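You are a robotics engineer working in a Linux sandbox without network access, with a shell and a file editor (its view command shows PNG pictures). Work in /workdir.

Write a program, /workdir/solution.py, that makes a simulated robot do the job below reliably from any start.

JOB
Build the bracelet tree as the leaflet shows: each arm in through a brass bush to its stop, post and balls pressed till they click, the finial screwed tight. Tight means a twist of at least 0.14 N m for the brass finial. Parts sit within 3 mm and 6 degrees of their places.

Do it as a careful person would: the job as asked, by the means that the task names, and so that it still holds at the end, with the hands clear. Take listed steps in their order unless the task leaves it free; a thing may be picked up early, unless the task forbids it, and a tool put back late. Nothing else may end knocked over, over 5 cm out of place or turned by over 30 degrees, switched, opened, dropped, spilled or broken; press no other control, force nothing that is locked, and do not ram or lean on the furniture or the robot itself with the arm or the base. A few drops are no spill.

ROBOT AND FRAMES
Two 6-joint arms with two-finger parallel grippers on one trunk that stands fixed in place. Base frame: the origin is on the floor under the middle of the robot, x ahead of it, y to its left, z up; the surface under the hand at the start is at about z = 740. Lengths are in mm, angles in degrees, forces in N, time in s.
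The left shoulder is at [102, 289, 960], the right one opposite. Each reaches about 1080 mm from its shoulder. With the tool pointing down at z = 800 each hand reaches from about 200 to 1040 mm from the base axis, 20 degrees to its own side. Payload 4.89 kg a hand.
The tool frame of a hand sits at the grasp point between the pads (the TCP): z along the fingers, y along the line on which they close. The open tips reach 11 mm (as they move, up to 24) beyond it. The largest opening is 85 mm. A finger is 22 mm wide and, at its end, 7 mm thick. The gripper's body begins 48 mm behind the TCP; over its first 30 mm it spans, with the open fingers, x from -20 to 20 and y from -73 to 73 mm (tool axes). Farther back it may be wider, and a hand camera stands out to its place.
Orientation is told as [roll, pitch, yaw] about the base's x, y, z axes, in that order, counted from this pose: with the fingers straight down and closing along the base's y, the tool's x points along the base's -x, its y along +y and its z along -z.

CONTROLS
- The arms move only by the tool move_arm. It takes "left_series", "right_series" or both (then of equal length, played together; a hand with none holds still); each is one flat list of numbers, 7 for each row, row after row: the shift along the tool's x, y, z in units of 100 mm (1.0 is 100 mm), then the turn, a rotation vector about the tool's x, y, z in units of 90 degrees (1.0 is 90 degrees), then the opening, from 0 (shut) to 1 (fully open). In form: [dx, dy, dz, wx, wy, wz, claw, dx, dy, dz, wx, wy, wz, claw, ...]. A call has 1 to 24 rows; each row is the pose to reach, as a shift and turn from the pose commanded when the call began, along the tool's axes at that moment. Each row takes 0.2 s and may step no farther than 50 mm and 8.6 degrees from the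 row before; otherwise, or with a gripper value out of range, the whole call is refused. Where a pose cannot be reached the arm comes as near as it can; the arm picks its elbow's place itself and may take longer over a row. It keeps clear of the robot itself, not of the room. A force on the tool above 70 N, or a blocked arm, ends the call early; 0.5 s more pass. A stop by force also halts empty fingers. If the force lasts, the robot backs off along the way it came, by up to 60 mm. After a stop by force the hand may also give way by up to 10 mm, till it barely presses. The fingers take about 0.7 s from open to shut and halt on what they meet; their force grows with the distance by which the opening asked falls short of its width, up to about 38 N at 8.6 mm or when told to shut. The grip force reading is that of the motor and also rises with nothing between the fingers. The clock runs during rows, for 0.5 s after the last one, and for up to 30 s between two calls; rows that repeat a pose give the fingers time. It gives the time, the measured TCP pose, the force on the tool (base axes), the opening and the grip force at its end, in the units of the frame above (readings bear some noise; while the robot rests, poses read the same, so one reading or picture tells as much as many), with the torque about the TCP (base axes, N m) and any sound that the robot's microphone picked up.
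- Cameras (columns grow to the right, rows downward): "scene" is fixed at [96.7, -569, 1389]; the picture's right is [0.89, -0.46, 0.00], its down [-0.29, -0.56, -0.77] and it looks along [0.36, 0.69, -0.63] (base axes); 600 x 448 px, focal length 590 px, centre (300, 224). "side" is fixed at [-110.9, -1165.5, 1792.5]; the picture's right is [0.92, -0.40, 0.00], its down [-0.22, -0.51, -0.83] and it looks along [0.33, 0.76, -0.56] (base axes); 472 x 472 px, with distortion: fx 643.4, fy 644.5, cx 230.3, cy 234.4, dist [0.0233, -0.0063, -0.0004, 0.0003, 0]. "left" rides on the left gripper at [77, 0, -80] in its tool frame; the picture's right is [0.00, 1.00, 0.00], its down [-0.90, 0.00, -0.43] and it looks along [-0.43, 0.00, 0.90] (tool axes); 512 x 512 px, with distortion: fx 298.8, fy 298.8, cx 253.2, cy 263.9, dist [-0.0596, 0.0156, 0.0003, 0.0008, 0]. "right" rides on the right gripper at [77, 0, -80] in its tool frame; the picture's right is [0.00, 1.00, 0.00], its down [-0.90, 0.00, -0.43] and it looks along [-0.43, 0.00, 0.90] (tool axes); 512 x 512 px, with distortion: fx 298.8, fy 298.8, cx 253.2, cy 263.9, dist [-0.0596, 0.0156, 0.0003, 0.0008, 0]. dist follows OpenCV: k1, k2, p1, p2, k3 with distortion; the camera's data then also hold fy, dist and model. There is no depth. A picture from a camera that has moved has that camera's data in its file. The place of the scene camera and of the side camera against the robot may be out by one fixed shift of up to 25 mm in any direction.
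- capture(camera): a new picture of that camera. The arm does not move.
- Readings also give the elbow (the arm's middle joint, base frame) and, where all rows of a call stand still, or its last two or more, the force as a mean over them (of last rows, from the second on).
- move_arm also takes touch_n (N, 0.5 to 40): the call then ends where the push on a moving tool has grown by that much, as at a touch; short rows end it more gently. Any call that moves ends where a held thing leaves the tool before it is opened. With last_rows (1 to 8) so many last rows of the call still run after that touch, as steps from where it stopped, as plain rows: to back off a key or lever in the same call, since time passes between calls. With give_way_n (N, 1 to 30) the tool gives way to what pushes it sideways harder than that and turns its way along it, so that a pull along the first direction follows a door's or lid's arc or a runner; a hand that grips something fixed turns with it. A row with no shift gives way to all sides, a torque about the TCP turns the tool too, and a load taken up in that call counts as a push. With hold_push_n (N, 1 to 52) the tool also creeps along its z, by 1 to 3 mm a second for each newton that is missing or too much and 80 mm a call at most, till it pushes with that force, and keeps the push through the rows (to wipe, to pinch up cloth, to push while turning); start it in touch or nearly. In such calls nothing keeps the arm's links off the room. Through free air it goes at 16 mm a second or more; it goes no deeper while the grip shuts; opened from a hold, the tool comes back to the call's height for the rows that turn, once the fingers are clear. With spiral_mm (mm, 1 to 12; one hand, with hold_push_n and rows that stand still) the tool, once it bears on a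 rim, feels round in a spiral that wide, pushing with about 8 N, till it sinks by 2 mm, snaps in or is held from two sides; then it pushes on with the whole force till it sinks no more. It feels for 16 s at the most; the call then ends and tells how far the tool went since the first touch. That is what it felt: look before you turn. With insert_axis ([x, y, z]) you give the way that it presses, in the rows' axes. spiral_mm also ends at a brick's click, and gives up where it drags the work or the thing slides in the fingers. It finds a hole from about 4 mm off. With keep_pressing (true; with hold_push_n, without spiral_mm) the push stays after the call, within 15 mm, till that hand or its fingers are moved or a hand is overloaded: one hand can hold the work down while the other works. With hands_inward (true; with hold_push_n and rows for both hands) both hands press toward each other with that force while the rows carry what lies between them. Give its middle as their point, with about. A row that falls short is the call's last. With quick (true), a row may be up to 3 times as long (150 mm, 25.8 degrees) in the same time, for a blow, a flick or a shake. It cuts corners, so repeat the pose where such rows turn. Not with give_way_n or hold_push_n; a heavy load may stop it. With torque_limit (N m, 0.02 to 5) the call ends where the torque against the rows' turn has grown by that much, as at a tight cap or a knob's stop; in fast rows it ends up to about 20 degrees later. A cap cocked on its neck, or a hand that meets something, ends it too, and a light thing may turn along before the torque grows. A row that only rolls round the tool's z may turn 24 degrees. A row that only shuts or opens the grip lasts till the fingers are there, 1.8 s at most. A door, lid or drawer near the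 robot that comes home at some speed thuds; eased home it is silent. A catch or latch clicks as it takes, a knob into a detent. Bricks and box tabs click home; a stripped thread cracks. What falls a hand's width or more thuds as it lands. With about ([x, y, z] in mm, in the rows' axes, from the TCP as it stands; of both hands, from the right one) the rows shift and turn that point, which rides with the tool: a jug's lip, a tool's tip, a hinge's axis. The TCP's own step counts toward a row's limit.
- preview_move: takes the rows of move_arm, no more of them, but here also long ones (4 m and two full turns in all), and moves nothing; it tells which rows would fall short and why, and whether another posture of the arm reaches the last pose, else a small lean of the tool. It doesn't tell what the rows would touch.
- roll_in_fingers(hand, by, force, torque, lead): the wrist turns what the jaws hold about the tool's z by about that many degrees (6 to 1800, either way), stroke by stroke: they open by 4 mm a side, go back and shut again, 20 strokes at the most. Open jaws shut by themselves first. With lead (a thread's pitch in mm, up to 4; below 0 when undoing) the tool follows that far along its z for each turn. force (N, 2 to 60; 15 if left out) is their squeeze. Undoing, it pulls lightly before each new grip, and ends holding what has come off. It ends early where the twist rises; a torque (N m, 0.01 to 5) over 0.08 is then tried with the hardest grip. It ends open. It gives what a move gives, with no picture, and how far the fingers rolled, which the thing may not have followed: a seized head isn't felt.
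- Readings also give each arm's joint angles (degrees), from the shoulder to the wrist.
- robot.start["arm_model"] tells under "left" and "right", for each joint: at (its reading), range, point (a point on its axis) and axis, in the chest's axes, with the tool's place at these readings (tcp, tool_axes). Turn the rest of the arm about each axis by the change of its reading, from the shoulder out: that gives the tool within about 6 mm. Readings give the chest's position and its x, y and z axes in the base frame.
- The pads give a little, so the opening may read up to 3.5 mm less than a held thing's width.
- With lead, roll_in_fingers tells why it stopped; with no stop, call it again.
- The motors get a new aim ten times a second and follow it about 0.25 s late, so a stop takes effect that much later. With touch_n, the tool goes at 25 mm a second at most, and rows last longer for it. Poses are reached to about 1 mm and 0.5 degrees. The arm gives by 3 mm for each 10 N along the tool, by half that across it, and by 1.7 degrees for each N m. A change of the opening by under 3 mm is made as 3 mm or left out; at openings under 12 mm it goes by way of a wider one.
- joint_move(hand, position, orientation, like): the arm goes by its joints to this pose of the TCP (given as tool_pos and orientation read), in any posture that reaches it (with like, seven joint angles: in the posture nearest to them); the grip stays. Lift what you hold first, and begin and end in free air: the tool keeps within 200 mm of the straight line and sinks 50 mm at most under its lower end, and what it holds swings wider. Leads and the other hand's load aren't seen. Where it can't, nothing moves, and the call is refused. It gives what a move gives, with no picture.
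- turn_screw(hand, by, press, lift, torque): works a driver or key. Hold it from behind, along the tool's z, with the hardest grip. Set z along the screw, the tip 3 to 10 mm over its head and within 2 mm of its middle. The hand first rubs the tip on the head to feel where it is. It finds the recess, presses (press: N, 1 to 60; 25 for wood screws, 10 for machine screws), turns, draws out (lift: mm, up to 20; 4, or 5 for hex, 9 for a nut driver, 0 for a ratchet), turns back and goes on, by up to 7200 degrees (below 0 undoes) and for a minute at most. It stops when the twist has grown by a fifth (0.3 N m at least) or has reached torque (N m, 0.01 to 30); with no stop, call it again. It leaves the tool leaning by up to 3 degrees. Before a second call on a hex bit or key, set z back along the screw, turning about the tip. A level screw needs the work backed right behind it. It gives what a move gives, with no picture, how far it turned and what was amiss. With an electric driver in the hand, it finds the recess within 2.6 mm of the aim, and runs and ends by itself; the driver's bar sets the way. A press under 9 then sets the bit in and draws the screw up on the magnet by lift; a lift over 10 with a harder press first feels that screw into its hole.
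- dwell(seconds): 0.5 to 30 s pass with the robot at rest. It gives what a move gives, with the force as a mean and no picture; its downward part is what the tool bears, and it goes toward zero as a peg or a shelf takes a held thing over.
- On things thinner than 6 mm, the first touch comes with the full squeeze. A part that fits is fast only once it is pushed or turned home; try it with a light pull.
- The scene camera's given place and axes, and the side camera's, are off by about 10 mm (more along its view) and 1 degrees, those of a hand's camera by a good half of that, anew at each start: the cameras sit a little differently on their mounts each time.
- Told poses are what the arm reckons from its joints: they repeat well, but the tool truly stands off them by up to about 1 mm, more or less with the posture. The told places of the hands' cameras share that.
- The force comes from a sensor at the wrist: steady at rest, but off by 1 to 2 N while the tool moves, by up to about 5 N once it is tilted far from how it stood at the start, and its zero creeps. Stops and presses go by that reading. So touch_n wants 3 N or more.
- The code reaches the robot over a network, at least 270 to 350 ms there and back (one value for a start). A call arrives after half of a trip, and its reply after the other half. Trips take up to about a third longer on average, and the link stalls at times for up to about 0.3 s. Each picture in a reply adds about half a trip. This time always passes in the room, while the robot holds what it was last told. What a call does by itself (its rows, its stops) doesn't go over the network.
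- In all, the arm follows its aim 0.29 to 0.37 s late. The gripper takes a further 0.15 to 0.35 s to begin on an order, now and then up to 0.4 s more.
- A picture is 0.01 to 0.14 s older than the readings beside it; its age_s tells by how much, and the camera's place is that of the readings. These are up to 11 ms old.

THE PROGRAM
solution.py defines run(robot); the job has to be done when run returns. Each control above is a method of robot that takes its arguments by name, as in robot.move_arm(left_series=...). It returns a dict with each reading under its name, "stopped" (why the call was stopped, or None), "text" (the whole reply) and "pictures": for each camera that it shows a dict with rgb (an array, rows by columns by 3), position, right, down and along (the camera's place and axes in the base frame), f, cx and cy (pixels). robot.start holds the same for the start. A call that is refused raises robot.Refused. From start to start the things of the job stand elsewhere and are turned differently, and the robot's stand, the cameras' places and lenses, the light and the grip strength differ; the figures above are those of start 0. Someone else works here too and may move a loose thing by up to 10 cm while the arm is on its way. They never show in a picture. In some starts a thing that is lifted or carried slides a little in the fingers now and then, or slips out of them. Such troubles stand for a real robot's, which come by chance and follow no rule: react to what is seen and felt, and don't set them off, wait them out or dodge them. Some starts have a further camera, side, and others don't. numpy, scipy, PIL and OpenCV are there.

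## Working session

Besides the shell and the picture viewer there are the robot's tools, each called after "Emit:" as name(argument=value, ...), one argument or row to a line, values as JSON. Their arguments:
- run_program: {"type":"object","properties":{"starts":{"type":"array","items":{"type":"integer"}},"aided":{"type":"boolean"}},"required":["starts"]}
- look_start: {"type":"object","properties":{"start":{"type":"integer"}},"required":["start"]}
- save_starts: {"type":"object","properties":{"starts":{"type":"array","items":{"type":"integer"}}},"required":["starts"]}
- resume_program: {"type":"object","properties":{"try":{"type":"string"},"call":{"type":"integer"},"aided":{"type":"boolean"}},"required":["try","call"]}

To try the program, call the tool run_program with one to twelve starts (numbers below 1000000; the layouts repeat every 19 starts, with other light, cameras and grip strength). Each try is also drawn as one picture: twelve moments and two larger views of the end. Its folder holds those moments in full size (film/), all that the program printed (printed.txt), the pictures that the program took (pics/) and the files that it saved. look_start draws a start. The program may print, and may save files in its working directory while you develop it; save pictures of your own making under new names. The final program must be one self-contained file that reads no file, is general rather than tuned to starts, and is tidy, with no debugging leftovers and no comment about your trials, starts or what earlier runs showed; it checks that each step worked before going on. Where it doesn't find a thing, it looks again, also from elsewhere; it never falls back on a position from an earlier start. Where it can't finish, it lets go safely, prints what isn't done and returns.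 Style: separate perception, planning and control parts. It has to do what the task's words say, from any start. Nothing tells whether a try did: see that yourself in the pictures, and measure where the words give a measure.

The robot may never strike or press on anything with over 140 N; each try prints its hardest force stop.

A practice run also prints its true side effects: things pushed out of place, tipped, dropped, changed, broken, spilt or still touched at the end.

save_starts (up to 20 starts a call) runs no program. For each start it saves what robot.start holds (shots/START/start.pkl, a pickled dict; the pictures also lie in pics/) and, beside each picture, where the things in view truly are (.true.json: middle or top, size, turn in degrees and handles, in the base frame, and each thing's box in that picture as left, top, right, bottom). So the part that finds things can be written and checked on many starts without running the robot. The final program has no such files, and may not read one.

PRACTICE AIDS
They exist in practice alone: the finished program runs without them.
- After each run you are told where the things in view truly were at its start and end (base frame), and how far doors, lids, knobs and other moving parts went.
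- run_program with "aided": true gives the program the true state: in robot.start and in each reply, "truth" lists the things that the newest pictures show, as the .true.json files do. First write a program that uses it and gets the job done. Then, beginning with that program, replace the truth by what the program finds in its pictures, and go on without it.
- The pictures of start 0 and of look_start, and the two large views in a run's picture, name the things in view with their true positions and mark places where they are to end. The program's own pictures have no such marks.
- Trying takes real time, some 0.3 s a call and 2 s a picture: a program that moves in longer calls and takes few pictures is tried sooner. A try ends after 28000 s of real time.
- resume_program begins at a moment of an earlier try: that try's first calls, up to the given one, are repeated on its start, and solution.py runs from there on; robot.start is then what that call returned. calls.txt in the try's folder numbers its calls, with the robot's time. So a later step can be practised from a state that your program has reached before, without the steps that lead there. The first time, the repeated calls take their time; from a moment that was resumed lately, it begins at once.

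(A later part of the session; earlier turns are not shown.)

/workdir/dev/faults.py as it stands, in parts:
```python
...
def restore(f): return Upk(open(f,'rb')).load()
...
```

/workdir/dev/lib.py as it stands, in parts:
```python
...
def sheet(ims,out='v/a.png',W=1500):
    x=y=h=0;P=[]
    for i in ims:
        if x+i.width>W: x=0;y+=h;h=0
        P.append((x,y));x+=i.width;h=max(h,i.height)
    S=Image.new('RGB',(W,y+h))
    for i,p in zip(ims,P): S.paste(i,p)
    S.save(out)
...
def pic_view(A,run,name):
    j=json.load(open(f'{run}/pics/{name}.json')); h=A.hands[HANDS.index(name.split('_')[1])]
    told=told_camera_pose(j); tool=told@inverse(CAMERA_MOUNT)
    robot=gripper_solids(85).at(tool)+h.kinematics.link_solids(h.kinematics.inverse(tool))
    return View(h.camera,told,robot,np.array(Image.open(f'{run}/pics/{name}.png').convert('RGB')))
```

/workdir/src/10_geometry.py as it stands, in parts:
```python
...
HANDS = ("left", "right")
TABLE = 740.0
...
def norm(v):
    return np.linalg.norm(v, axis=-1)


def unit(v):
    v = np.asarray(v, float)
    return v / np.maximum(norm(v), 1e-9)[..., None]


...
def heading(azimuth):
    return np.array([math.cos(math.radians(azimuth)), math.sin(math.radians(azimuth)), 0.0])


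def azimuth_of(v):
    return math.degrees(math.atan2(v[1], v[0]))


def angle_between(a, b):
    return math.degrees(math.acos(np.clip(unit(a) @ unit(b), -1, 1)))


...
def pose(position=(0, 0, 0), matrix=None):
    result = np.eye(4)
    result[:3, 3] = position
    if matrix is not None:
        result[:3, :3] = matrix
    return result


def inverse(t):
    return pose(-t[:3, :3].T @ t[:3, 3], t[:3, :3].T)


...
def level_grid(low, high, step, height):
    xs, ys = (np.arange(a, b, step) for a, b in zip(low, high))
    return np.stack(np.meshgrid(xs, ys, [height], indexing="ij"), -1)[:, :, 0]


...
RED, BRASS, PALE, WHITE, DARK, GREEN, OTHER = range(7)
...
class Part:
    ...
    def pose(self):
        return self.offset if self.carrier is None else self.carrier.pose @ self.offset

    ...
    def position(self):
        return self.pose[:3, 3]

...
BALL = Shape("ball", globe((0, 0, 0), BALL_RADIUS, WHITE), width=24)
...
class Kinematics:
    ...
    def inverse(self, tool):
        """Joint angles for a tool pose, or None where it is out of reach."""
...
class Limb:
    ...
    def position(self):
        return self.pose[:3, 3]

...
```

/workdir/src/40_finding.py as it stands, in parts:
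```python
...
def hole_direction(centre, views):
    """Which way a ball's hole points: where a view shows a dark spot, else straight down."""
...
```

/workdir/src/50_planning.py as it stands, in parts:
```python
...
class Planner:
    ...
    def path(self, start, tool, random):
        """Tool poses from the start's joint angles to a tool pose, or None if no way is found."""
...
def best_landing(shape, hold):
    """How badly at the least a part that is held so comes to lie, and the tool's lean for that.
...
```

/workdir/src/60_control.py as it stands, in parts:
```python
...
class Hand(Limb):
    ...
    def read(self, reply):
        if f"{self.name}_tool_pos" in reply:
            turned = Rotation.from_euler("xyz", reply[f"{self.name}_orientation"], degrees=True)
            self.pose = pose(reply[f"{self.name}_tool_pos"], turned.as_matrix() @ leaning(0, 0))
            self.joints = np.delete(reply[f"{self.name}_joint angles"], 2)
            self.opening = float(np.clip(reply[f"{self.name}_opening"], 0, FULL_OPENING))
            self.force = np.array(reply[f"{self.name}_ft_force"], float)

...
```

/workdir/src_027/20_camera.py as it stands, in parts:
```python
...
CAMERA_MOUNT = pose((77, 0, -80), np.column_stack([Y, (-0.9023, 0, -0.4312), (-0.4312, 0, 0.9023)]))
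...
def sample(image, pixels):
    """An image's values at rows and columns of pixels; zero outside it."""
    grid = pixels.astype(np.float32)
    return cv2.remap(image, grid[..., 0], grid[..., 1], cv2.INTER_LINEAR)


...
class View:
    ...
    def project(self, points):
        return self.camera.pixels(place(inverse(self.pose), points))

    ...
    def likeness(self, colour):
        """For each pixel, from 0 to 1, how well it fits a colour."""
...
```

```bash
cd /workdir && cat /tmp/t.py; cat dev/lib.py; cat dev/sh.sh; cat dev/ed.py; ls runs/029_start27 | head -50
```

```text
exec(open('/workdir/dev/lib.py').read())
R='runs/029_start27'; A,k,n=restore(glob.glob(R+'/fail*')[0]); W=A.world; post=A.post
names=sorted([os.path.basename(f)[:-4] for f in glob.glob(R+'/pics/*.png')],key=lambda s:int(s.split('_')[0]))[-3:]
V=[pic_view(A,R,n) for n in names]; tree=A.tree
shape = Shape("tree", union(part.solids for part in tree).at(inverse(post.pose)), POST.marks)
F=Finder(V, post.position[:2] - 220, post.position[:2] + 220, leaflet_solids(A.sight.leaflet))
print(post.position,azimuth_of(post.pose[:3,0]))
for guess,_ in itertools.islice(F.guesses(FOOT),3):
    f=likeliest(shape,[guess@t for t in turns(15)],[6,6,1,.3,.3,8],W.part_solids(tree),V); print(guess[:3,3],f.support,f.count,f.pose[:3,3],azimuth_of(f.pose[:3,0]))
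f=likeliest(shape,[post.pose@t for t in turns(15)],[6,6,1,.3,.3,8],W.part_solids(tree),V); print(f.support,f.count,f.pose[:3,3],azimuth_of(f.pose[:3,0]))
sheet([overlay(v,shape,f.pose,W.part_solids(tree),400) for v in V],W=1200)
import glob,os,sys
os.chdir('/workdir/v')
for _f in sorted(glob.glob('/workdir/src/*.py'))+['/workdir/dev/hooks.py']: exec(compile(open(_f).read(),_f,'exec'))
os.chdir("/workdir"); measure=_measure
def sheet(ims,out='v/a.png',W=1500):
    x=y=h=0;P=[]
    for i in ims:
        if x+i.width>W: x=0;y+=h;h=0
        P.append((x,y));x+=i.width;h=max(h,i.height)
    S=Image.new('RGB',(W,y+h))
    for i,p in zip(ims,P): S.paste(i,p)
    S.save(out)
def bias(shape,at,views,others=Solids()):
    B={}
    for v in views:
        e=Edges(shape,at,v,others)
        if not len(e.points): continue
        o,w=_pick(*e.search(v,4),np.zeros(len(e.points)),2.0)
        for i,oo,ww,g in zip(e.index,o,w,norm(e.gradient)):
            B.setdefault(int(i),[]).append(oo/g if ww>.3 else np.nan)
    return {i:(len(b),round(float(np.mean(np.isfinite(b))),2),round(float(np.nanmedian(b)),2),round(float(np.nanstd(b)),2)) for i,b in sorted(B.items()) if np.isfinite(b).any()}
import json
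def pic_view(A,run,name):
    j=json.load(open(f'{run}/pics/{name}.json')); h=A.hands[HANDS.index(name.split('_')[1])]
    told=told_camera_pose(j); tool=told@inverse(CAMERA_MOUNT)
    robot=gripper_solids(85).at(tool)+h.kinematics.link_solids(h.kinematics.inverse(tool))
    return View(h.camera,told,robot,np.array(Image.open(f'{run}/pics/{name}.png').convert('RGB')))
show () 
{ 
    awk -F'[][ ]' -v a=$2 -v b=$3 '$2>=a && $2<=b' runs/$1/log.txt | sed "s/ q\[[^]]*\]//g; s/    mv {'\(.\)[a-z]*_series': /\1/; s/FIT [0-9_]*/FIT/" | cut -c1-${4:-150}
}
def sub(f,a,b,n=1):
    f=[g for g in __import__('glob').glob('/workdir/src/*.py')+__import__('glob').glob('/workdir/dev/*.py') if f in g.split('/')[-1]][0]
    s=open(f).read(); assert a in s,(f,a); open(f,'w').write(s.replace(a,b) if n==0 else s.replace(a,b,n))
def cut(f,a,b,new):
    f=[g for g in __import__('glob').glob('/workdir/src/*.py')+__import__('glob').glob('/workdir/dev/*.py') if f in g.split('/')[-1]][0]
    s=open(f).read(); i=s.index(a); j=s.index(b,i+1) if b else len(s); open(f,'w').write(s[:i]+new+s[j:])
calls.txt
ck_00_0.pkl
ck_01_50.pkl
ck_02_106.pkl
ck_03_160.pkl
ck_04_213.pkl
ck_05_292.pkl
ck_06_355.pkl
ck_07_411.pkl
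ck_08_497.pkl
ck_09_558.pkl
ck_10_625.pkl
ck_11_691.pkl
ck_12_782.pkl
ck_13_854.pkl
ck_14_923.pkl
ck_15_947.pkl
fail_15_1130.pkl
film
film.png
fit_0112_001_post.pkl
fit_0136_002_foot_post.pkl
fit_0166_003_collar.pkl
fit_0191_004_post_collar.pkl
fit_0219_005_post.pkl
fit_0235_006_arm.pkl
fit_0265_007_post_arm.pkl
fit_0296_008_arm.pkl
fit_0324_009_post_arm.pkl
fit_0359_010_arm.pkl
fit_0384_011_post_arm.pkl
fit_0421_012_post.pkl
fit_0443_013_arm.pkl
fit_0468_014_post_arm.pkl
fit_0501_015_arm.pkl
fit_0527_016_post_arm.pkl
fit_0562_017_post.pkl
fit_0577_018_arm.pkl
fit_0583_019_ball.pkl
fit_0597_020_ball.pkl
fit_0630_021_post.pkl
fit_0642_022_arm.pkl
fit_0648_023_ball.pkl
fit_0661_024_ball.pkl
fit_0697_025_post.pkl
fit_0717_026_post.pkl
fit_0735_027_arm.pkl
fit_0741_028_ball.pkl
fit_0754_029_ball.pkl
fit_0789_030_post.pkl
```

```bash
cd /workdir && cat dev/hooks.py; cat dev/faults_extra.py; cat build.sh
```

```text
import pickle, time, sys, os, traceback
from PIL import Image, ImageDraw
np.set_printoptions(precision=2,suppress=True,linewidth=200)
G=globals(); ST=dict(n=0,t=0,truth=[],fit=0)
LOG=open('log.txt','w')
_p=print
def log(*a): _p(f"[{ST['n']} {ST['t']:.0f}s]",*a,file=LOG,flush=True)
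class Pk(pickle.Pickler):
    def persistent_id(s,o):
        if isinstance(o,Shape): return ('g',o.name.upper())
        if isinstance(o,type) and G.get(o.__name__) is o and o.__module__==Solids.__module__: return ('g',o.__name__)
        if o is ST.get('robot'): return ('robot',)
class Upk(pickle.Unpickler):
    def persistent_load(s,p): return ST.get('robot') if p[0]=='robot' else G[p[1]]
def save(o,f):
    with open(f,'wb') as h: Pk(h).dump(o)
def restore(f): return Upk(open(f,'rb')).load()
_call=Link.call
def call(self,control,**a):
    r=_call(self,control,**a); ST['n']+=1; ST['t']=r.get('time',ST['t'])
    if control=='capture':
        T=r.get('truth') or []
        ST['truth']=T['things'] if isinstance(T,dict) else T
    elif control=='preview_move':
        if 'short' in r['text']: log('PREVIEW',r['text'])
    else:
        who=[h for h in self.hands if h.name+'_series' in a or a.get('hand')==h.name]
        log('   ',control if control!='move_arm' else 'mv',{k:(len(v)//7 if 'series' in k else v) for k,v in a.items()},*[f"{h.position} F{h.force} o{h.opening:.1f} q{h.joints.round()}" for h in who],(r.get('stopped') or '').replace('; the commanded pose is now the measured one',''),r.get('heard') or '',r['text'][-300:] if control=='roll_in_fingers' and 0 else '')
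    return r
Link.call=call
BBOX={'foot':(0,0,-15),'post':(0,0,123),'collar':(0,0,8),'arm':(0,0,-5.8),'ball':(0,0,-1),'finial':(0,0,17)}
def terr(shape,at):
    if shape.name not in BBOX: return ''
    c=place(at,BBOX[shape.name]); T=[t for t in ST['truth'] if t['name'].split()[-1]==shape.name or t['name'].split()[0]==shape.name]
    if not T: return ''
    t=min(T,key=lambda t:norm(c-t['centre'])); return f"err {c-t['centre']} yaw {t.get('yaw')} tilt {t.get('tilt')}"
def overlay(view,s,p,others,size=420):
    e=Edges(s,p,view,others); px=e.pixels
    lo,hi=(np.maximum(px.min(0)-25,0).astype(int),np.minimum(px.max(0)+25,view.camera.size).astype(int)) if len(px) else (np.array([0,0]),view.camera.size)
    k=min(6,size/max(hi-lo))
    im=Image.fromarray(view.rgb[lo[1]:hi[1],lo[0]:hi[0]]).resize(tuple(((hi-lo)*k).astype(int)),Image.BICUBIC); d=ImageDraw.Draw(im)
    if len(px):
        o,w=_pick(*e.search(view,2),np.zeros(len(px)),1.2)
        for q,ww in zip((px+.5-lo)*k,w): d.ellipse([q[0]-1,q[1]-1,q[0]+1,q[1]+1],fill=(0,255,255) if ww>.3 else (255,0,255))
    return im.rotate(180)
_measure=measure
def measure(subjects,views,slack=0.01):
    F=_measure(subjects,views,slack); ST['fit']+=1
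    name=f"fit_{ST['n']:04d}_{ST['fit']:03d}_{'_'.join(s.shape.name for s in subjects)}"
    for s,f in zip(subjects,F):
        d=inverse(s.pose@s.hinge)@f.pose@s.hinge
        log('FIT',name[4:12],s.shape.name,f"s{f.support:.2f} n{f.count} moved {(f.pose@s.hinge)[:3,3]-(s.pose@s.hinge)[:3,3]} turn {rotation_vector(d[:3,:3])}",terr(s.shape,f.pose))
    save((subjects,views,F,slack),name+'.pkl')
    return F
_attempt=Assembly.attempt
def run(robot):
    ST['robot']=robot; t0=time.time(); done=0
    if os.path.exists('/workdir/resume.txt'):
        assembly,done,n=restore(open('/workdir/resume.txt').read().strip()); ST['n']=n
        for h in assembly.hands: h.read(robot.start)
    else: assembly=Assembly(robot)
    stop=int(open('/workdir/stop.txt').read()) if os.path.exists('/workdir/stop.txt') else 99
    def pr(*a): log(*a); _p(f"[{ST['n']}]",*a)
    G['print']=pr
    steps=assembly.steps()
    try:
        for k in range(done,min(len(steps),stop)):
            log('STEP',k,steps[k][0]); save((assembly,k,ST['n']),f"ck_{k:02d}_{ST['n']}.pkl")
            assembly.attempt(steps[k][1])
        save((assembly,k+1,ST['n']),f"ck_{k+1:02d}_{ST['n']}.pkl")
    except Setback as e:
        pr('FAILED at',k,steps[k][0]); save((assembly,k,ST['n']),f"fail_{k:02d}_{ST['n']}.pkl"); assembly.give_up()
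    except Exception:
        pr(traceback.format_exc()); save((assembly,k,ST['n']),f"fail_{k:02d}_{ST['n']}.pkl")
    _p('calls',ST['n'],'sim',ST['t'],'real',round(time.time()-t0),'cpu',round(time.process_time()))

# ---- fault injection (dev only)
import re as _re
SETS={40:'A'}
_m=_re.search(r'start(\d+)',os.getcwd()); FS=SETS.get(int(_m[1]) if _m else -1,'')
DONE=set()
def once(k):
    if k in DONE or os.path.exists(f'/workdir/nofault_{FS}_{k}'): return False
    DONE.add(k); log('FAULT',k); return True
def lose(hand):
    part=hand.load; hand.load=None; hand.set_opening(part.shape.width+14); hand.link.call('dwell',seconds=1.0); part.fall(); raise Slip(f'the {part.shape.name} slipped (injected)')
if FS=='A':
    _pick_=Handling.pick
    def pick(self,hand,part,planned,in_passing=False):
        ok=_pick_(self,hand,part,planned,in_passing)
        if ok and once(part.shape.name):
            hand.shift(unit((self.sight.centre-hand.position)*(1,1,0))*{'post':10,'collar':20}.get(part.shape.name,55)+Z*{'post':0}.get(part.shape.name,40)); lose(hand)
        return ok
    Handling.pick=pick
if FS in 'BC' and FS:
    _feed=Hand.feed; _slide=Hand.slide; _pt=press_together; _screw=Hand.screw
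    def feed(self,way,*k):
        if FS=='C' and k==(26,2,45) and once('noclick'): return 0
        r=_feed(self,way,*k)
        if FS=='B' and self.load:
            n=self.load.shape.name
            if k==(12,2,5) and once('post'): lose(self)
            if k==(9,1.5,2.5) and once('ball'): lose(self)
            if k==(8,1,3) and once('finial'): lose(self)
            if k==(20,2.5,3) and 'arm40' in DONE and once('arm17'): lose(self)
        return r
    def slide(self,goal,step):
        if FS=='B' and self.load and self.load.shape is COLLAR and once('collar'):
            _slide(self,blend(self.aim,goal,0.5),step); lose(self)
        if FS=='B' and self.load and self.load.shape is ARM and once('arm40'):
            _slide(self,blend(self.aim,goal,0.6),step); lose(self)
        return _slide(self,goal,step)
    def press_together(holder,presser,way,limit):
        return _pt(holder,presser,way,5 if FS=='C' and once('weak') else limit)
    def screw(self,torque,lead):
        if FS=='C' and once('screw'): self.roll(by=540,torque=torque,lead=lead); return False
        return _screw(self,torque,lead)
    Hand.feed,Hand.slide,Hand.screw=feed,slide,screw
if FS=='C':
    _fa=Assembly.fit_arm
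    def fit_arm(self,index):
        if index==2 and once('tree'): self.post.pose=shifted(self.post.pose,np.array([30,-35,0.]))@upright(ORIGIN,12)
        _fa(self,index)
    Assembly.fit_arm=fit_arm
if FS=='D':
    _take=Handling.take
    def take(self,shape,*a,**k):
        if shape is POST and once('foot'):
            f=self.world.loose(FOOT)[0]; f.pose=shifted(f.pose,np.array([-20,55,0.]))
        if once(shape.name):
            p=self.sight.loose(shape)[0]; p.pose=shifted(p.pose,70*unit((self.sight.centre-p.position)*(1,1,0))@rotation(Z*70))
        return _take(self,shape,*a,**k)
    Handling.take=take
#!/bin/bash
# ./build.sh        final file;   ./build.sh dev   with the dev hooks appended
cd /workdir; cat src/*.py > solution.py
if [ "$1" = dev ]; then printf '\n\n' >> solution.py; cat dev/${2:-hooks}.py >> solution.py; fi
python3 -m py_compile solution.py && wc -l solution.py
```

```bash
cd /workdir && cat >> /tmp/t.py <<'E'
def tree_places(views, centre, reach=200):
    grid = level_grid(centre[:2] - reach, centre[:2] + reach, 4, TABLE)
    ring = np.array([heading(azimuth) for azimuth in range(0, 360, 20)])
    groups = ((1, np.outer(range(60, 280, 12), Z)), (1, 56 * ring + 28 * Z), (-1, 84 * ring))
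    score = 0
    for view in views:
        red = view.likeness(RED)
        for weight, offsets in groups:
            score += weight * np.mean([sample(red, view.project(grid + o)) for o in offsets], 0)
    return grid, score/len(views)
import time; t0=time.time()
g,s=tree_places(V,post.position+np.array([33,-47,0]))
print(time.time()-t0)
for i in range(3):
    c=np.unravel_index(s.argmax(),s.shape); print(g[c],s[c]); s[norm(g-g[c])<25]=0
E
python3 /tmp/t.py
```

```text
[454.77 -11.   770.  ] 89.9054657799513
0.8778939507094847 2678 [453.99 -12.23 770.  ] 86.70093670207658
0.08899641036987305
[455.77 -22.   740.  ] 1.2864059
[459.77   6.   740.  ] 1.1648718
[423.77 -14.   740.  ] 1.0368158
```

View /workdir/v/a.png

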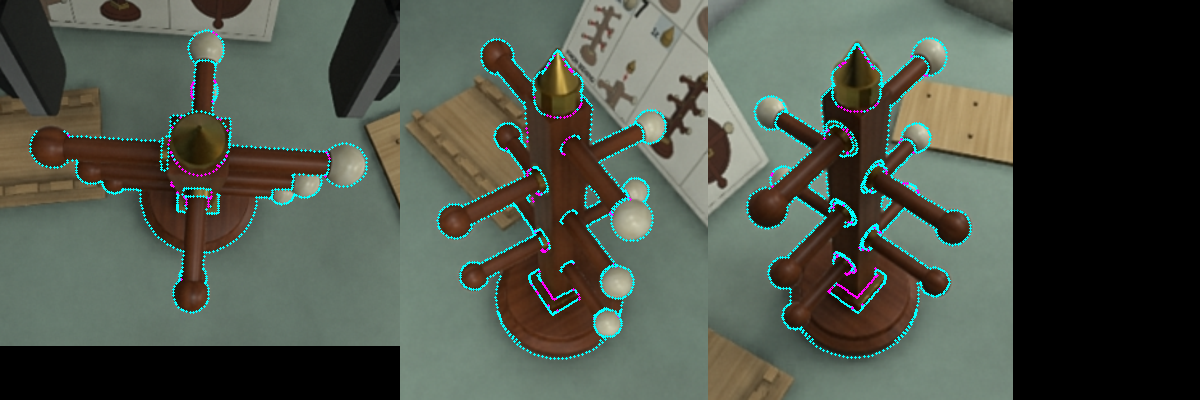

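```bash
cd /workdir && cat > /tmp/t.py <<'E'
exec(open('/workdir/dev/lib.py').read())
def tree_places(views, centre, reach=200):
    grid = level_grid(centre[:2] - reach, centre[:2] + reach, 4, TABLE)
    ring = np.array([heading(azimuth) for azimuth in range(0, 360, 20)])
    groups = ((1, np.outer(range(60, 280, 12), Z)), (1, 64 * ring + 10 * Z), (-1, 78 * ring))
    score = 0
    for view in views:
        red = view.likeness(RED)
        for weight, offsets in groups:
            score += weight * np.mean([sample(red, view.project(grid + o)) for o in offsets], 0)
    return grid, ndimage.gaussian_filter(score/len(views),1)
for R in sorted(glob.glob('runs/02[789]_start*')):
    cks=sorted(glob.glob(R+'/ck_16*')+glob.glob(R+'/fail_15*'))
    if not cks: continue
    A,k,n=restore(cks[0]); post=A.post
    names=sorted([os.path.basename(f)[:-4] for f in glob.glob(R+'/pics/*.png')],key=lambda s:int(s.split('_')[0]))
    V=[]
    for nm in names[::-1][:16]:
        if nm.split('_')[1] not in HANDS: continue
        v=pic_view(A,R,nm)
        if norm(v.pose[:3,3]-(*post.position[:2],TABLE))>395 and v.pose[2,2]<-0.7 and v.pose[2,3]>1070: V.append(v)
    V=V[:3]
    if not V: continue
    g,s=tree_places(V,post.position+np.array([33,-47,0]))
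    c=np.unravel_index(s.argmax(),s.shape); print(R,len(V),g[c]-post.position,s[c])
E
python3 /tmp/t.py
```

```text
runs/028_start22 3 [  1.   1. -30.] 1.471435
runs/028_start23 3 [  1.  -3. -30.] 1.3807826
runs/029_start26 3 [  1.  -3. -30.] 1.2534299
runs/029_start27 3 [  1.  -3. -30.] 1.0795867
runs/029_start40 3 [  1.   1. -30.] 1.1124016
```

```bash
cd /workdir && . dev/sh.sh; grep -n "setback\|STEP\|FIT.*ball" runs/029_start28/log.txt | awk -F'[][ ]' '$2>=1100' | sed 's/^[0-9]*://; s/FIT [0-9_]*/FIT/' | cut -c1-170 | head -90
```

```text
[1117 2038s] STEP 13 ball on arm 3
[1122 2051s] FIT ball s0.95 n37 moved [ 0.1  -0.04 -1.14] turn [ 0. -0. -0.] err [ 0.51 -0.78 -0.43] yaw -166.0 tilt 120
[1124 2056s] setback: the fingers met something above the ball
[1155 2101s] FIT ball s0.91 n222 moved [0.03 0.63 0.4 ] turn [ 0.  0. -0.] err [-0.26 -1.37  2.32] yaw -166.0 tilt 120
[1163 2118s] FIT ball s0.97 n37 moved [-0.18  0.08  0.11] turn [-0. -0.  0.] err [ 0.15 -0.64  0.93] yaw -166.0 tilt 120
[1165 2123s] setback: the fingers met something above the ball
[1198 2173s] FIT ball s0.90 n222 moved [ 0.16  0.35 -0.07] turn [ 0.  0. -0.] err [-0.11 -1.4   2.22] yaw -166.0 tilt 120
[1202 2180s] FIT ball s0.97 n37 moved [ 0.08  0.46 -0.43] turn [-0.  0.  0.] err [ 0.48 -0.24  0.29] yaw -166.0 tilt 120
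[1248 2255s] FIT ball s0.88 n222 moved [0.4  0.14 0.06] turn [ 0.  0. -0.] err [-0.88 -0.7   2.11] yaw 92.0 tilt 120
[1254 2266s] FIT ball s0.97 n37 moved [ 0.39 -0.21 -0.32] turn [ 0.  0. -0.] err [ 0.37 -0.82  0.29] yaw 92.0 tilt 120
[1302 2348s] FIT ball s0.86 n222 moved [-0.05  0.12  0.18] turn [ 0.  0. -0.] err [1.01 0.2  2.42] yaw -50.0 tilt 120
[1306 2358s] FIT ball s1.00 n37 moved [ 0.55  0.4  -0.59] turn [-0. -0. -0.] err [ 0.98 -0.04  0.33] yaw -50.0 tilt 120
[1358 2458s] FIT ball s0.94 n185 moved [ 0.7   0.21 -1.92] turn [0. 0. 0.] err [-0.37 -0.51  2.11] yaw -31.0 tilt 120
[1370 2482s] FIT ball s0.89 n37 moved [-1.36  0.24 -1.15] turn [-0. -0. -0.] err [-0.89 -0.09 -0.54] yaw -31.0 tilt 120
[1387 2515s] setback: the ball slipped out of the left hand
[1415 2561s] FIT ball s0.86 n222 moved [-0.37  0.16  0.7 ] turn [0. 0. 0.] err [-0.28 -0.71 -0.74] yaw 139.0 tilt 0
[1487 2704s] FIT ball s0.97 n37 moved [ 0.26 -0.16 -0.15] turn [-0. -0. -0.] err [-0.02 -0.87 -0.88] yaw 139.0 tilt 0
[1499 2726s] setback: the ball slipped out of the left hand
[1534 2781s] FIT ball s0.92 n222 moved [-0.22 -0.21 -0.79] turn [0. 0. 0.] err [0.54 0.31 1.96] yaw 161.0 tilt 152
[1540 2792s] FIT ball s0.97 n37 moved [ 0.07 -0.41 -0.31] turn [-0.  0.  0.] err [ 0.33 -0.48 -0.23] yaw 161.0 tilt 152
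[1588 2882s] FIT ball s0.87 n222 moved [-0.3   0.2  -0.24] turn [0. 0. 0.] err [-0.48  0.19  1.86] yaw -88.0 tilt 152
[1594 2893s] FIT ball s0.92 n37 moved [-0.09 -0.7  -0.81] turn [0. 0. 0.] err [-0.38 -0.93 -0.83] yaw -88.0 tilt 152
[1642 2976s] FIT ball s0.82 n222 moved [-0.44  0.44  0.92] turn [ 0.  0. -0.] err [-0.01 -0.87  1.35] yaw 34.0 tilt 120
[1650 2992s] FIT ball s0.86 n37 moved [-0.64 -0.44  0.24] turn [-0. -0. -0.] err [-0.91 -0.49  0.09] yaw 34.0 tilt 120
[1699 3086s] FIT ball s0.82 n222 moved [-0.09 -0.1  -0.86] turn [ 0.  0. -0.] err [ 0.12  0.13 -0.67] yaw 147.0 tilt 0
[1739 3156s] FIT ball s1.00 n37 moved [ 0.1  -0.17 -0.28] turn [ 0. -0. -0.] err [ 0.22 -0.04 -0.96] yaw 147.0 tilt 0
[1754 3182s] FIT ball s0.91 n23 moved [ 0.14  1.16 -0.32] turn [-0. -0.  0.] err [-0.7  -0.32 -1.11] yaw 3.0 tilt 90
[1787 3235s] STEP 14 arms checked at their stops
[1796 3252s] setback: the hands can't reach the tree from any side
[1800 3260s] setback: the hands can't reach the tree from any side
[1804 3267s] setback: the hands can't reach the tree from any side
[1808 3275s] setback: the hands can't reach the tree from any side
[1814 3286s] setback: the hands can't reach the tree from any side
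[1818 3294s] setback: the hands can't reach the tree from any side
[1824 3304s] setback: the hands can't reach the tree from any side
[1828 3312s] setback: the hands can't reach the tree from any side
[1836 3325s] setback: the hands can't reach the tree from any side
```

```bash
cd /workdir && cat > /tmp/t.py <<'E'
exec(open('/workdir/dev/lib.py').read())
R='runs/029_start28'
for f in sorted(glob.glob(R+'/fit_1[1-7]*ball.pkl')):
    S,V,F,_=restore(f)
    if len(V)>1: continue
    z=S[0].pose[:3,2]; tool=V[0].told@inverse(CAMERA_MOUNT)
    lean=90-angle_between(tool[:3,0],-Z)
    az=azimuth_of(np.cross(tool[:3,1],Z))
    print(os.path.basename(f)[4:8],F[0].pose[:3,3],'hole tilt',round(angle_between(z,-Z)),'az',round(azimuth_of(z)),'| tool az',round(az),'lean',round(math.degrees(math.atan2(tool[:3,2]@heading(az),-tool[2,2]))), 'hole in tool',tool[:3,:3].T@z, best_landing(BALL,inverse(tool)@S[0].pose))
E
python3 /tmp/t.py; . dev/sh.sh; show 029_start28 1202 1226 130
```

```text
1122 [ 435.93 -167.42  750.07] hole tilt 120 az -132 | tool az 48 lean -55 hole in tool [ 0.91 -0.    0.42] (np.float64(20.260317840589153), np.int64(45))
1163 [ 435.57 -167.28  751.43] hole tilt 120 az -132 | tool az -132 lean 45 hole in tool [-0.97 -0.    0.26] (np.float64(19.963263616529446), np.int64(-55))
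1202 [ 435.97 -166.94  750.79] hole tilt 120 az -126 | tool az 84 lean 25 hole in tool [ 0.47  0.43 -0.77] (np.float64(40.135889131998894), np.int64(25))
1254 [ 596.51 -161.91  750.79] hole tilt 120 az -174 | tool az 6 lean -5 hole in tool [ 0.9  -0.   -0.43] (np.float64(40.14519493398416), np.int64(-5))
1306 [ 601.56 -149.39  750.83] hole tilt 120 az 48 | tool az 48 lean 45 hole in tool [-0.97  0.    0.25] (np.float64(20.231370835625057), np.int64(-55))
1370 [504.26 -20.27 749.96] hole tilt 120 az -168 | tool az -168 lean 45 hole in tool [-0.97  0.    0.26] (np.float64(20.018399855291108), np.int64(-55))
1487 [634.98 322.13 748.12] hole tilt 0 az -180 | tool az 45 lean -45 hole in tool [-0.7  -0.    0.71] (np.float64(0.0), np.int64(-45))
1540 [525.61 268.9  750.65] hole tilt 152 az 54 | tool az -6 lean -5 hole in tool [-0.16  0.41 -0.9 ] (np.float64(40.037599424337365), np.int64(-47))
1594 [558.43 203.5  750.05] hole tilt 152 az 114 | tool az -6 lean -15 hole in tool [ 0.46  0.4  -0.79] (np.float64(40.17061336038225), np.int64(27))
1650 [554.35 208.69 750.59] hole tilt 120 az -72 | tool az -72 lean 45 hole in tool [-0.97  0.    0.26] (np.float64(19.89782857159011), np.int64(-55))
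1739 [558.22 170.96 748.04] hole tilt 0 az -180 | tool az 60 lean -45 hole in tool [-0.71 -0.    0.71] (np.float64(0.0), np.int64(-45))
1754 [457.35 186.68 997.89] hole tilt 90 az -87 | tool az -88 lean 45 hole in tool [-0.71  0.    0.7 ] (np.float64(0.0), np.int64(-45))
[1202 2180s] FIT ball s0.97 n37 moved [ 0.08  0.46 -0.43] turn [-0.  0.  0.] err [ 0.48 -0.24  0.29] yaw -166.0 tilt 120
[1203 2182s] r3} [ 435.  -173.4  812.6] F[0.2 1.1 0.6] o42.5   
[1204 2185s] r10, 'touch_n': 7} [ 434.9 -173.4  767.6] F[0.8 0.5 0.7] o42.5   
[1205 2187s] r2} [ 434.9 -173.4  767.7] F[1.  0.6 0.6] o42.5   
[1206 2188s] r2} [ 434.9 -173.4  767.6] F[1.1 0.4 0.7] o42.5   
[1207 2189s] r2} [ 435.8 -173.5  767.7] F[0.6 0.4 0.5] o42.5   
[1208 2191s] r2} [ 435.3 -173.4  767.8] F[0.7 1.  0.4] o42.5   
[1209 2193s] r3} [ 435.1 -173.5  767.6] F[0.6 0.9 0.5] o22.6   
[1210 2195s] r5} [ 434.9 -173.7  782.9] F[0.3 0.6 0.1] o22.6   
[1211 2197s] r5} [ 434.8 -173.4  842.6] F[ 0.8  0.6 -0.5] o22.6   
[1213 2202s] r16} [ 593.5 -149.4  844.2] F[-1.9 -0.7 -0.4] o22.6   
[1214 2203s] r4} [ 593.4 -149.3  794.4] F[-1.6 -0.2  0.6] o22.6   
[1215 2206s] r10, 'touch_n': 4} [ 593.2 -149.4  769.6] F[-1.8 -0.7  0.7] o22.6   
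[1216 2208s] r2} [ 593.2 -149.4  769.6] F[-1.8 -0.8  0.8] o22.6   
[1217 2210s] r3} [ 593.4 -149.4  770.5] F[-1.5 -0.2  0.4] o42.5   
[1218 2212s] r6} [ 593.3 -149.4  844.2] F[-1.3 -0.4 -0.3] o42.5   
[1219 2214s] r3} [ 593.2 -149.4  844.1] F[-1.1 -0.1  0. ] o85.0   
[1221 2218s] r12} [ 609.4 -149.7 1036.8] F[ 1.   0.7 -0.7] o85.0   
[1224 2222s] r11} [ 547.  -225.5 1022.4] F[ 0.3  0.6 -1.1] o85.0   
```

```bash
cd /workdir && . dev/sh.sh; show 029_start28 1306 1335 130; echo; show 029_start28 1370 1392 130; echo;  show 029_start28 1650 1680 130; ls runs/029_start28/pics | awk -F_ '$1>=1300 && $1<=1400' | grep png
```

```text
[1306 2358s] FIT ball s1.00 n37 moved [ 0.55  0.4  -0.59] turn [-0. -0. -0.] err [ 0.98 -0.04  0.33] yaw -50.0 tilt 120
[1307 2360s] r3} [ 593.9 -157.7  810.9] F[-0.9  0.   1.9] o42.5   
[1308 2363s] r10, 'touch_n': 7} [ 594.  -157.6  765.3] F[-1.3  0.4  2.2] o42.5   
[1309 2364s] r2} [ 594.  -157.6  765.4] F[-1.3  0.2  2.1] o42.5   
[1310 2366s] r2} [ 593.9 -157.6  765.4] F[-1.2  0.3  2.4] o42.5   
[1311 2367s] r2} [ 593.8 -157.7  766.6] F[-1.3  0.   1.9] o42.5   
[1312 2368s] r2} [ 594.  -157.8  765.7] F[-1.2  0.9  2. ] o42.5   
[1313 2370s] r3} [ 594.  -157.8  765.7] F[-1.3  1.   2. ] o23.0   
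[1314 2372s] r5} [ 594.  -157.7  781.7] F[-1.2  0.7  1.1] o23.0   
[1315 2374s] r5} [ 594.  -157.6  840.6] F[-1.5  0.3  1.3] o23.0   
[1317 2380s] r19} [566.5 -57.8 835.7] F[-0.4  0.2  1.7] o23.0   
[1319 2382s] r8} [554.7 -31.1 838.8] F[0.2 1.  2.4] o23.0   
[1320 2384s] r3} [554.7 -31.3 788.6] F[0.9 1.8 2.5] o23.0   
[1321 2387s] r10, 'touch_n': 4} [554.9 -31.2 764.4] F[-0.1  1.4  2.5] o23.0   
[1322 2388s] r2} [555.  -31.2 764.5] F[0.  1.4 2.5] o23.0   
[1323 2390s] r3} [555.  -31.2 764.5] F[0.  1.2 2.5] o42.1   
[1324 2392s] r6} [555.  -31.4 839.4] F[1.  1.4 1.7] o42.1   
[1325 2395s] r3} [555.  -31.4 839.4] F[1.  1.4 1.7] o85.0   
[1327 2400s] r18} [ 564.   -14.6 1036.7] F[ 0.9  0.  -1.4] o85.0   
[1330 2404s] r11} [ 501.9  -91.4 1021.8] F[ 0.5  0.1 -1.4] o85.0   
[1333 2409s] r18} [396.2  77.8 972.5] F[-1.9 -0.7 -0.3] o85.0   

[1370 2482s] FIT ball s0.89 n37 moved [-1.36  0.24 -1.15] turn [-0. -0. -0.] err [-0.89 -0.09 -0.54] yaw -31.0 tilt 120
[1371 2484s] l3} [515.  -18.1 811.6] F[-0.4 -1.7 -2.5] o41.3   
[1372 2487s] l10, 'touch_n': 7} [515.8 -18.5 766.5] F[-1.1 -1.6 -2.9] o41.3   
[1373 2488s] l2} [515.7 -18.5 766.5] F[-0.9 -1.8 -3.2] o41.3   
[1374 2490s] l2} [515.7 -18.5 766.5] F[-0.8 -1.8 -2.9] o41.3   
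[1375 2491s] l2} [515.2 -17.2 765.5] F[-0.7 -2.1 -2.4] o41.3   
[1376 2492s] l2} [515.1 -17.2 765.5] F[-0.5 -1.9 -2.4] o41.3   
[1377 2494s] l2} [514.7 -18.4 766.7] F[-0.6 -1.4 -3.5] o41.3   
[1378 2495s] l2} [515.5 -18.4 765.6] F[-0.8 -1.8 -2.9] o41.3   
[1379 2498s] l3} [515.6 -18.4 765.7] F[-0.8 -1.7 -2.9] o23.8   
[1380 2500s] l5} [515.5 -18.4 781.9] F[-0.4 -1.7 -4.2] o23.8   
[1381 2502s] l5} [515.5 -18.4 841.5] F[-0.1 -1.5 -4.1] o23.8   
[1383 2507s] l20} [616.6  16.1 848.9] F[-0.1 -0.7 -2.9] o23.8   
[1385 2512s] l18} [615.1  78.2 838. ] F[ 1.1 -0.7 -2.2] o23.8   
[1387 2515s] l6} [599.   92.8 839.6] F[ 1.2 -0.2 -2.3] o0.0 stopped in row 6 (left hand): the held thing left the tool  
[1387 2515s] setback: the ball slipped out of the left hand
[1388 2517s] l3} [599.   92.7 839.5] F[ 1.2 -0.1 -2.2] o85.0   
[1390 2522s] l18} [ 608.8   75.9 1036.8] F[-0.2 -1.7 -2.9] o85.0   

[1650 2992s] FIT ball s0.86 n37 moved [-0.64 -0.44  0.24] turn [-0. -0. -0.] err [-0.91 -0.49  0.09] yaw 34.0 tilt 120
[1651 2994s] l3} [550.9 219.8 810.9] F[ 0.5 -0.5 -1. ] o42.1   
[1652 2997s] l10, 'touch_n': 7} [551.2 219.6 766.1] F[ 0.9 -0.4 -0.8] o42.1   
[1653 2999s] l2} [551.2 219.5 766.2] F[ 1.  -0.3 -0.8] o42.1   
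[1654 3000s] l2} [551.2 219.6 766.2] F[ 0.7 -0.2 -0.6] o42.1   
[1655 3001s] l2} [551.2 219.5 766.2] F[ 0.8 -0.3 -1. ] o42.1   
[1656 3004s] l3} [551.  219.6 766. ] F[ 0.5 -0.3 -0.3] o23.0   
[1657 3005s] l5} [551.  219.8 781.4] F[ 1.2 -0.6 -2. ] o23.0   
[1658 3007s] l5} [550.9 219.9 841.3] F[ 1.  -0.4 -1.9] o23.0   
[1660 3012s] l17} [553.2 195.  837. ] F[ 1.1  0.2 -1.1] o23.0   
[1662 3016s] l11} [555.  181.5 838.5] F[ 0.5  0.3 -1.6] o23.0   
[1663 3017s] l3} [555.3 181.2 788.5] F[ 0.9 -0.4 -1.6] o23.0   
[1664 3020s] l10, 'touch_n': 4} [555.3 181.3 763.7] F[ 0.5  0.  -1.6] o23.0   
[1665 3022s] l2} [556.4 181.2 762.9] F[ 0.8 -0.3 -1.4] o23.0   
[1666 3024s] l3} [556.4 181.2 762.9] F[ 0.6 -0.7 -1.7] o42.1   
[1667 3026s] l7} [555.6 181.5 838.6] F[ 0.4  0.5 -2.6] o42.1   
[1668 3028s] l3} [555.6 181.6 838.6] F[ 0.8  0.3 -2.8] o85.0   
[1670 3033s] l17} [ 565.3  163.9 1036.8] F[-0.9 -1.  -2.5] o85.0   
[1673 3039s] l19} [397.7  71.9 973.3] F[-0.5 -1.3 -0.5] o85.0   
[1676 3045s] l22} [ 502.5  240.7 1021.4] F[-0.2 -1.  -1.6] o85.0   
[1679 3050s] l14} [587.2 206.3 828.8] F[-1.1 -0.9 -1.9] o85.0   
1301_right.png
1304_right.png
1308_right.png
1311_right.png
1314_right.png
1317_right.png
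1323_right.png
1345_right.png
1348_right.png
1353_right.png
1356_right.png
1359_right.png
1362_right.png
1365_right.png
1368_right.png
1371_right.png
1376_right.png
1398_right.png
```

```bash
cd /workdir && cat > /tmp/t.py <<'E'
exec(open('/workdir/dev/lib.py').read())
R='runs/029_start28'
ims=[]
for n in (1302,1358,1588,1642):
    S,V,F,_=restore(glob.glob(R+f'/fit_{n}*ball.pkl')[0])
    c=F[0].pose[:3,3]; d=hole_direction(c,V); print(n,c,d)
    for v in V:
        p=v.project(c); r=28; im=Image.fromarray(v.rgb).crop((int(p[0])-r,int(p[1])-r,int(p[0])+r,int(p[1])+r)).resize((224,224),Image.BICUBIC)
        q=(v.project(c+9*d)+.5-(int(p[0])-r,int(p[1])-r))*4
        dr=ImageDraw.Draw(im); 
        if d@unit(v.pose[:3,3]-c)>0: dr.ellipse([q[0]-2,q[1]-2,q[0]+2,q[1]+2],fill=(255,0,0))
        dr.text((2,2),f"{n} az{azimuth_of(v.pose[:3,3]-c):.0f}",fill=(255,255,0)); ims.append(im)
sheet(ims,W=224*6)
E
python3 /tmp/t.py
```

```text
1302 [ 601.01 -149.8   751.42] [0.58 0.64 0.5 ]
1358 [505.63 -20.51 751.11] [-0.86  0.09  0.5 ]
1588 [558.52 204.19 750.86] [-0.19  0.43  0.88]
1642 [554.99 209.13 750.35] [ 0.27 -0.82  0.5 ]
```

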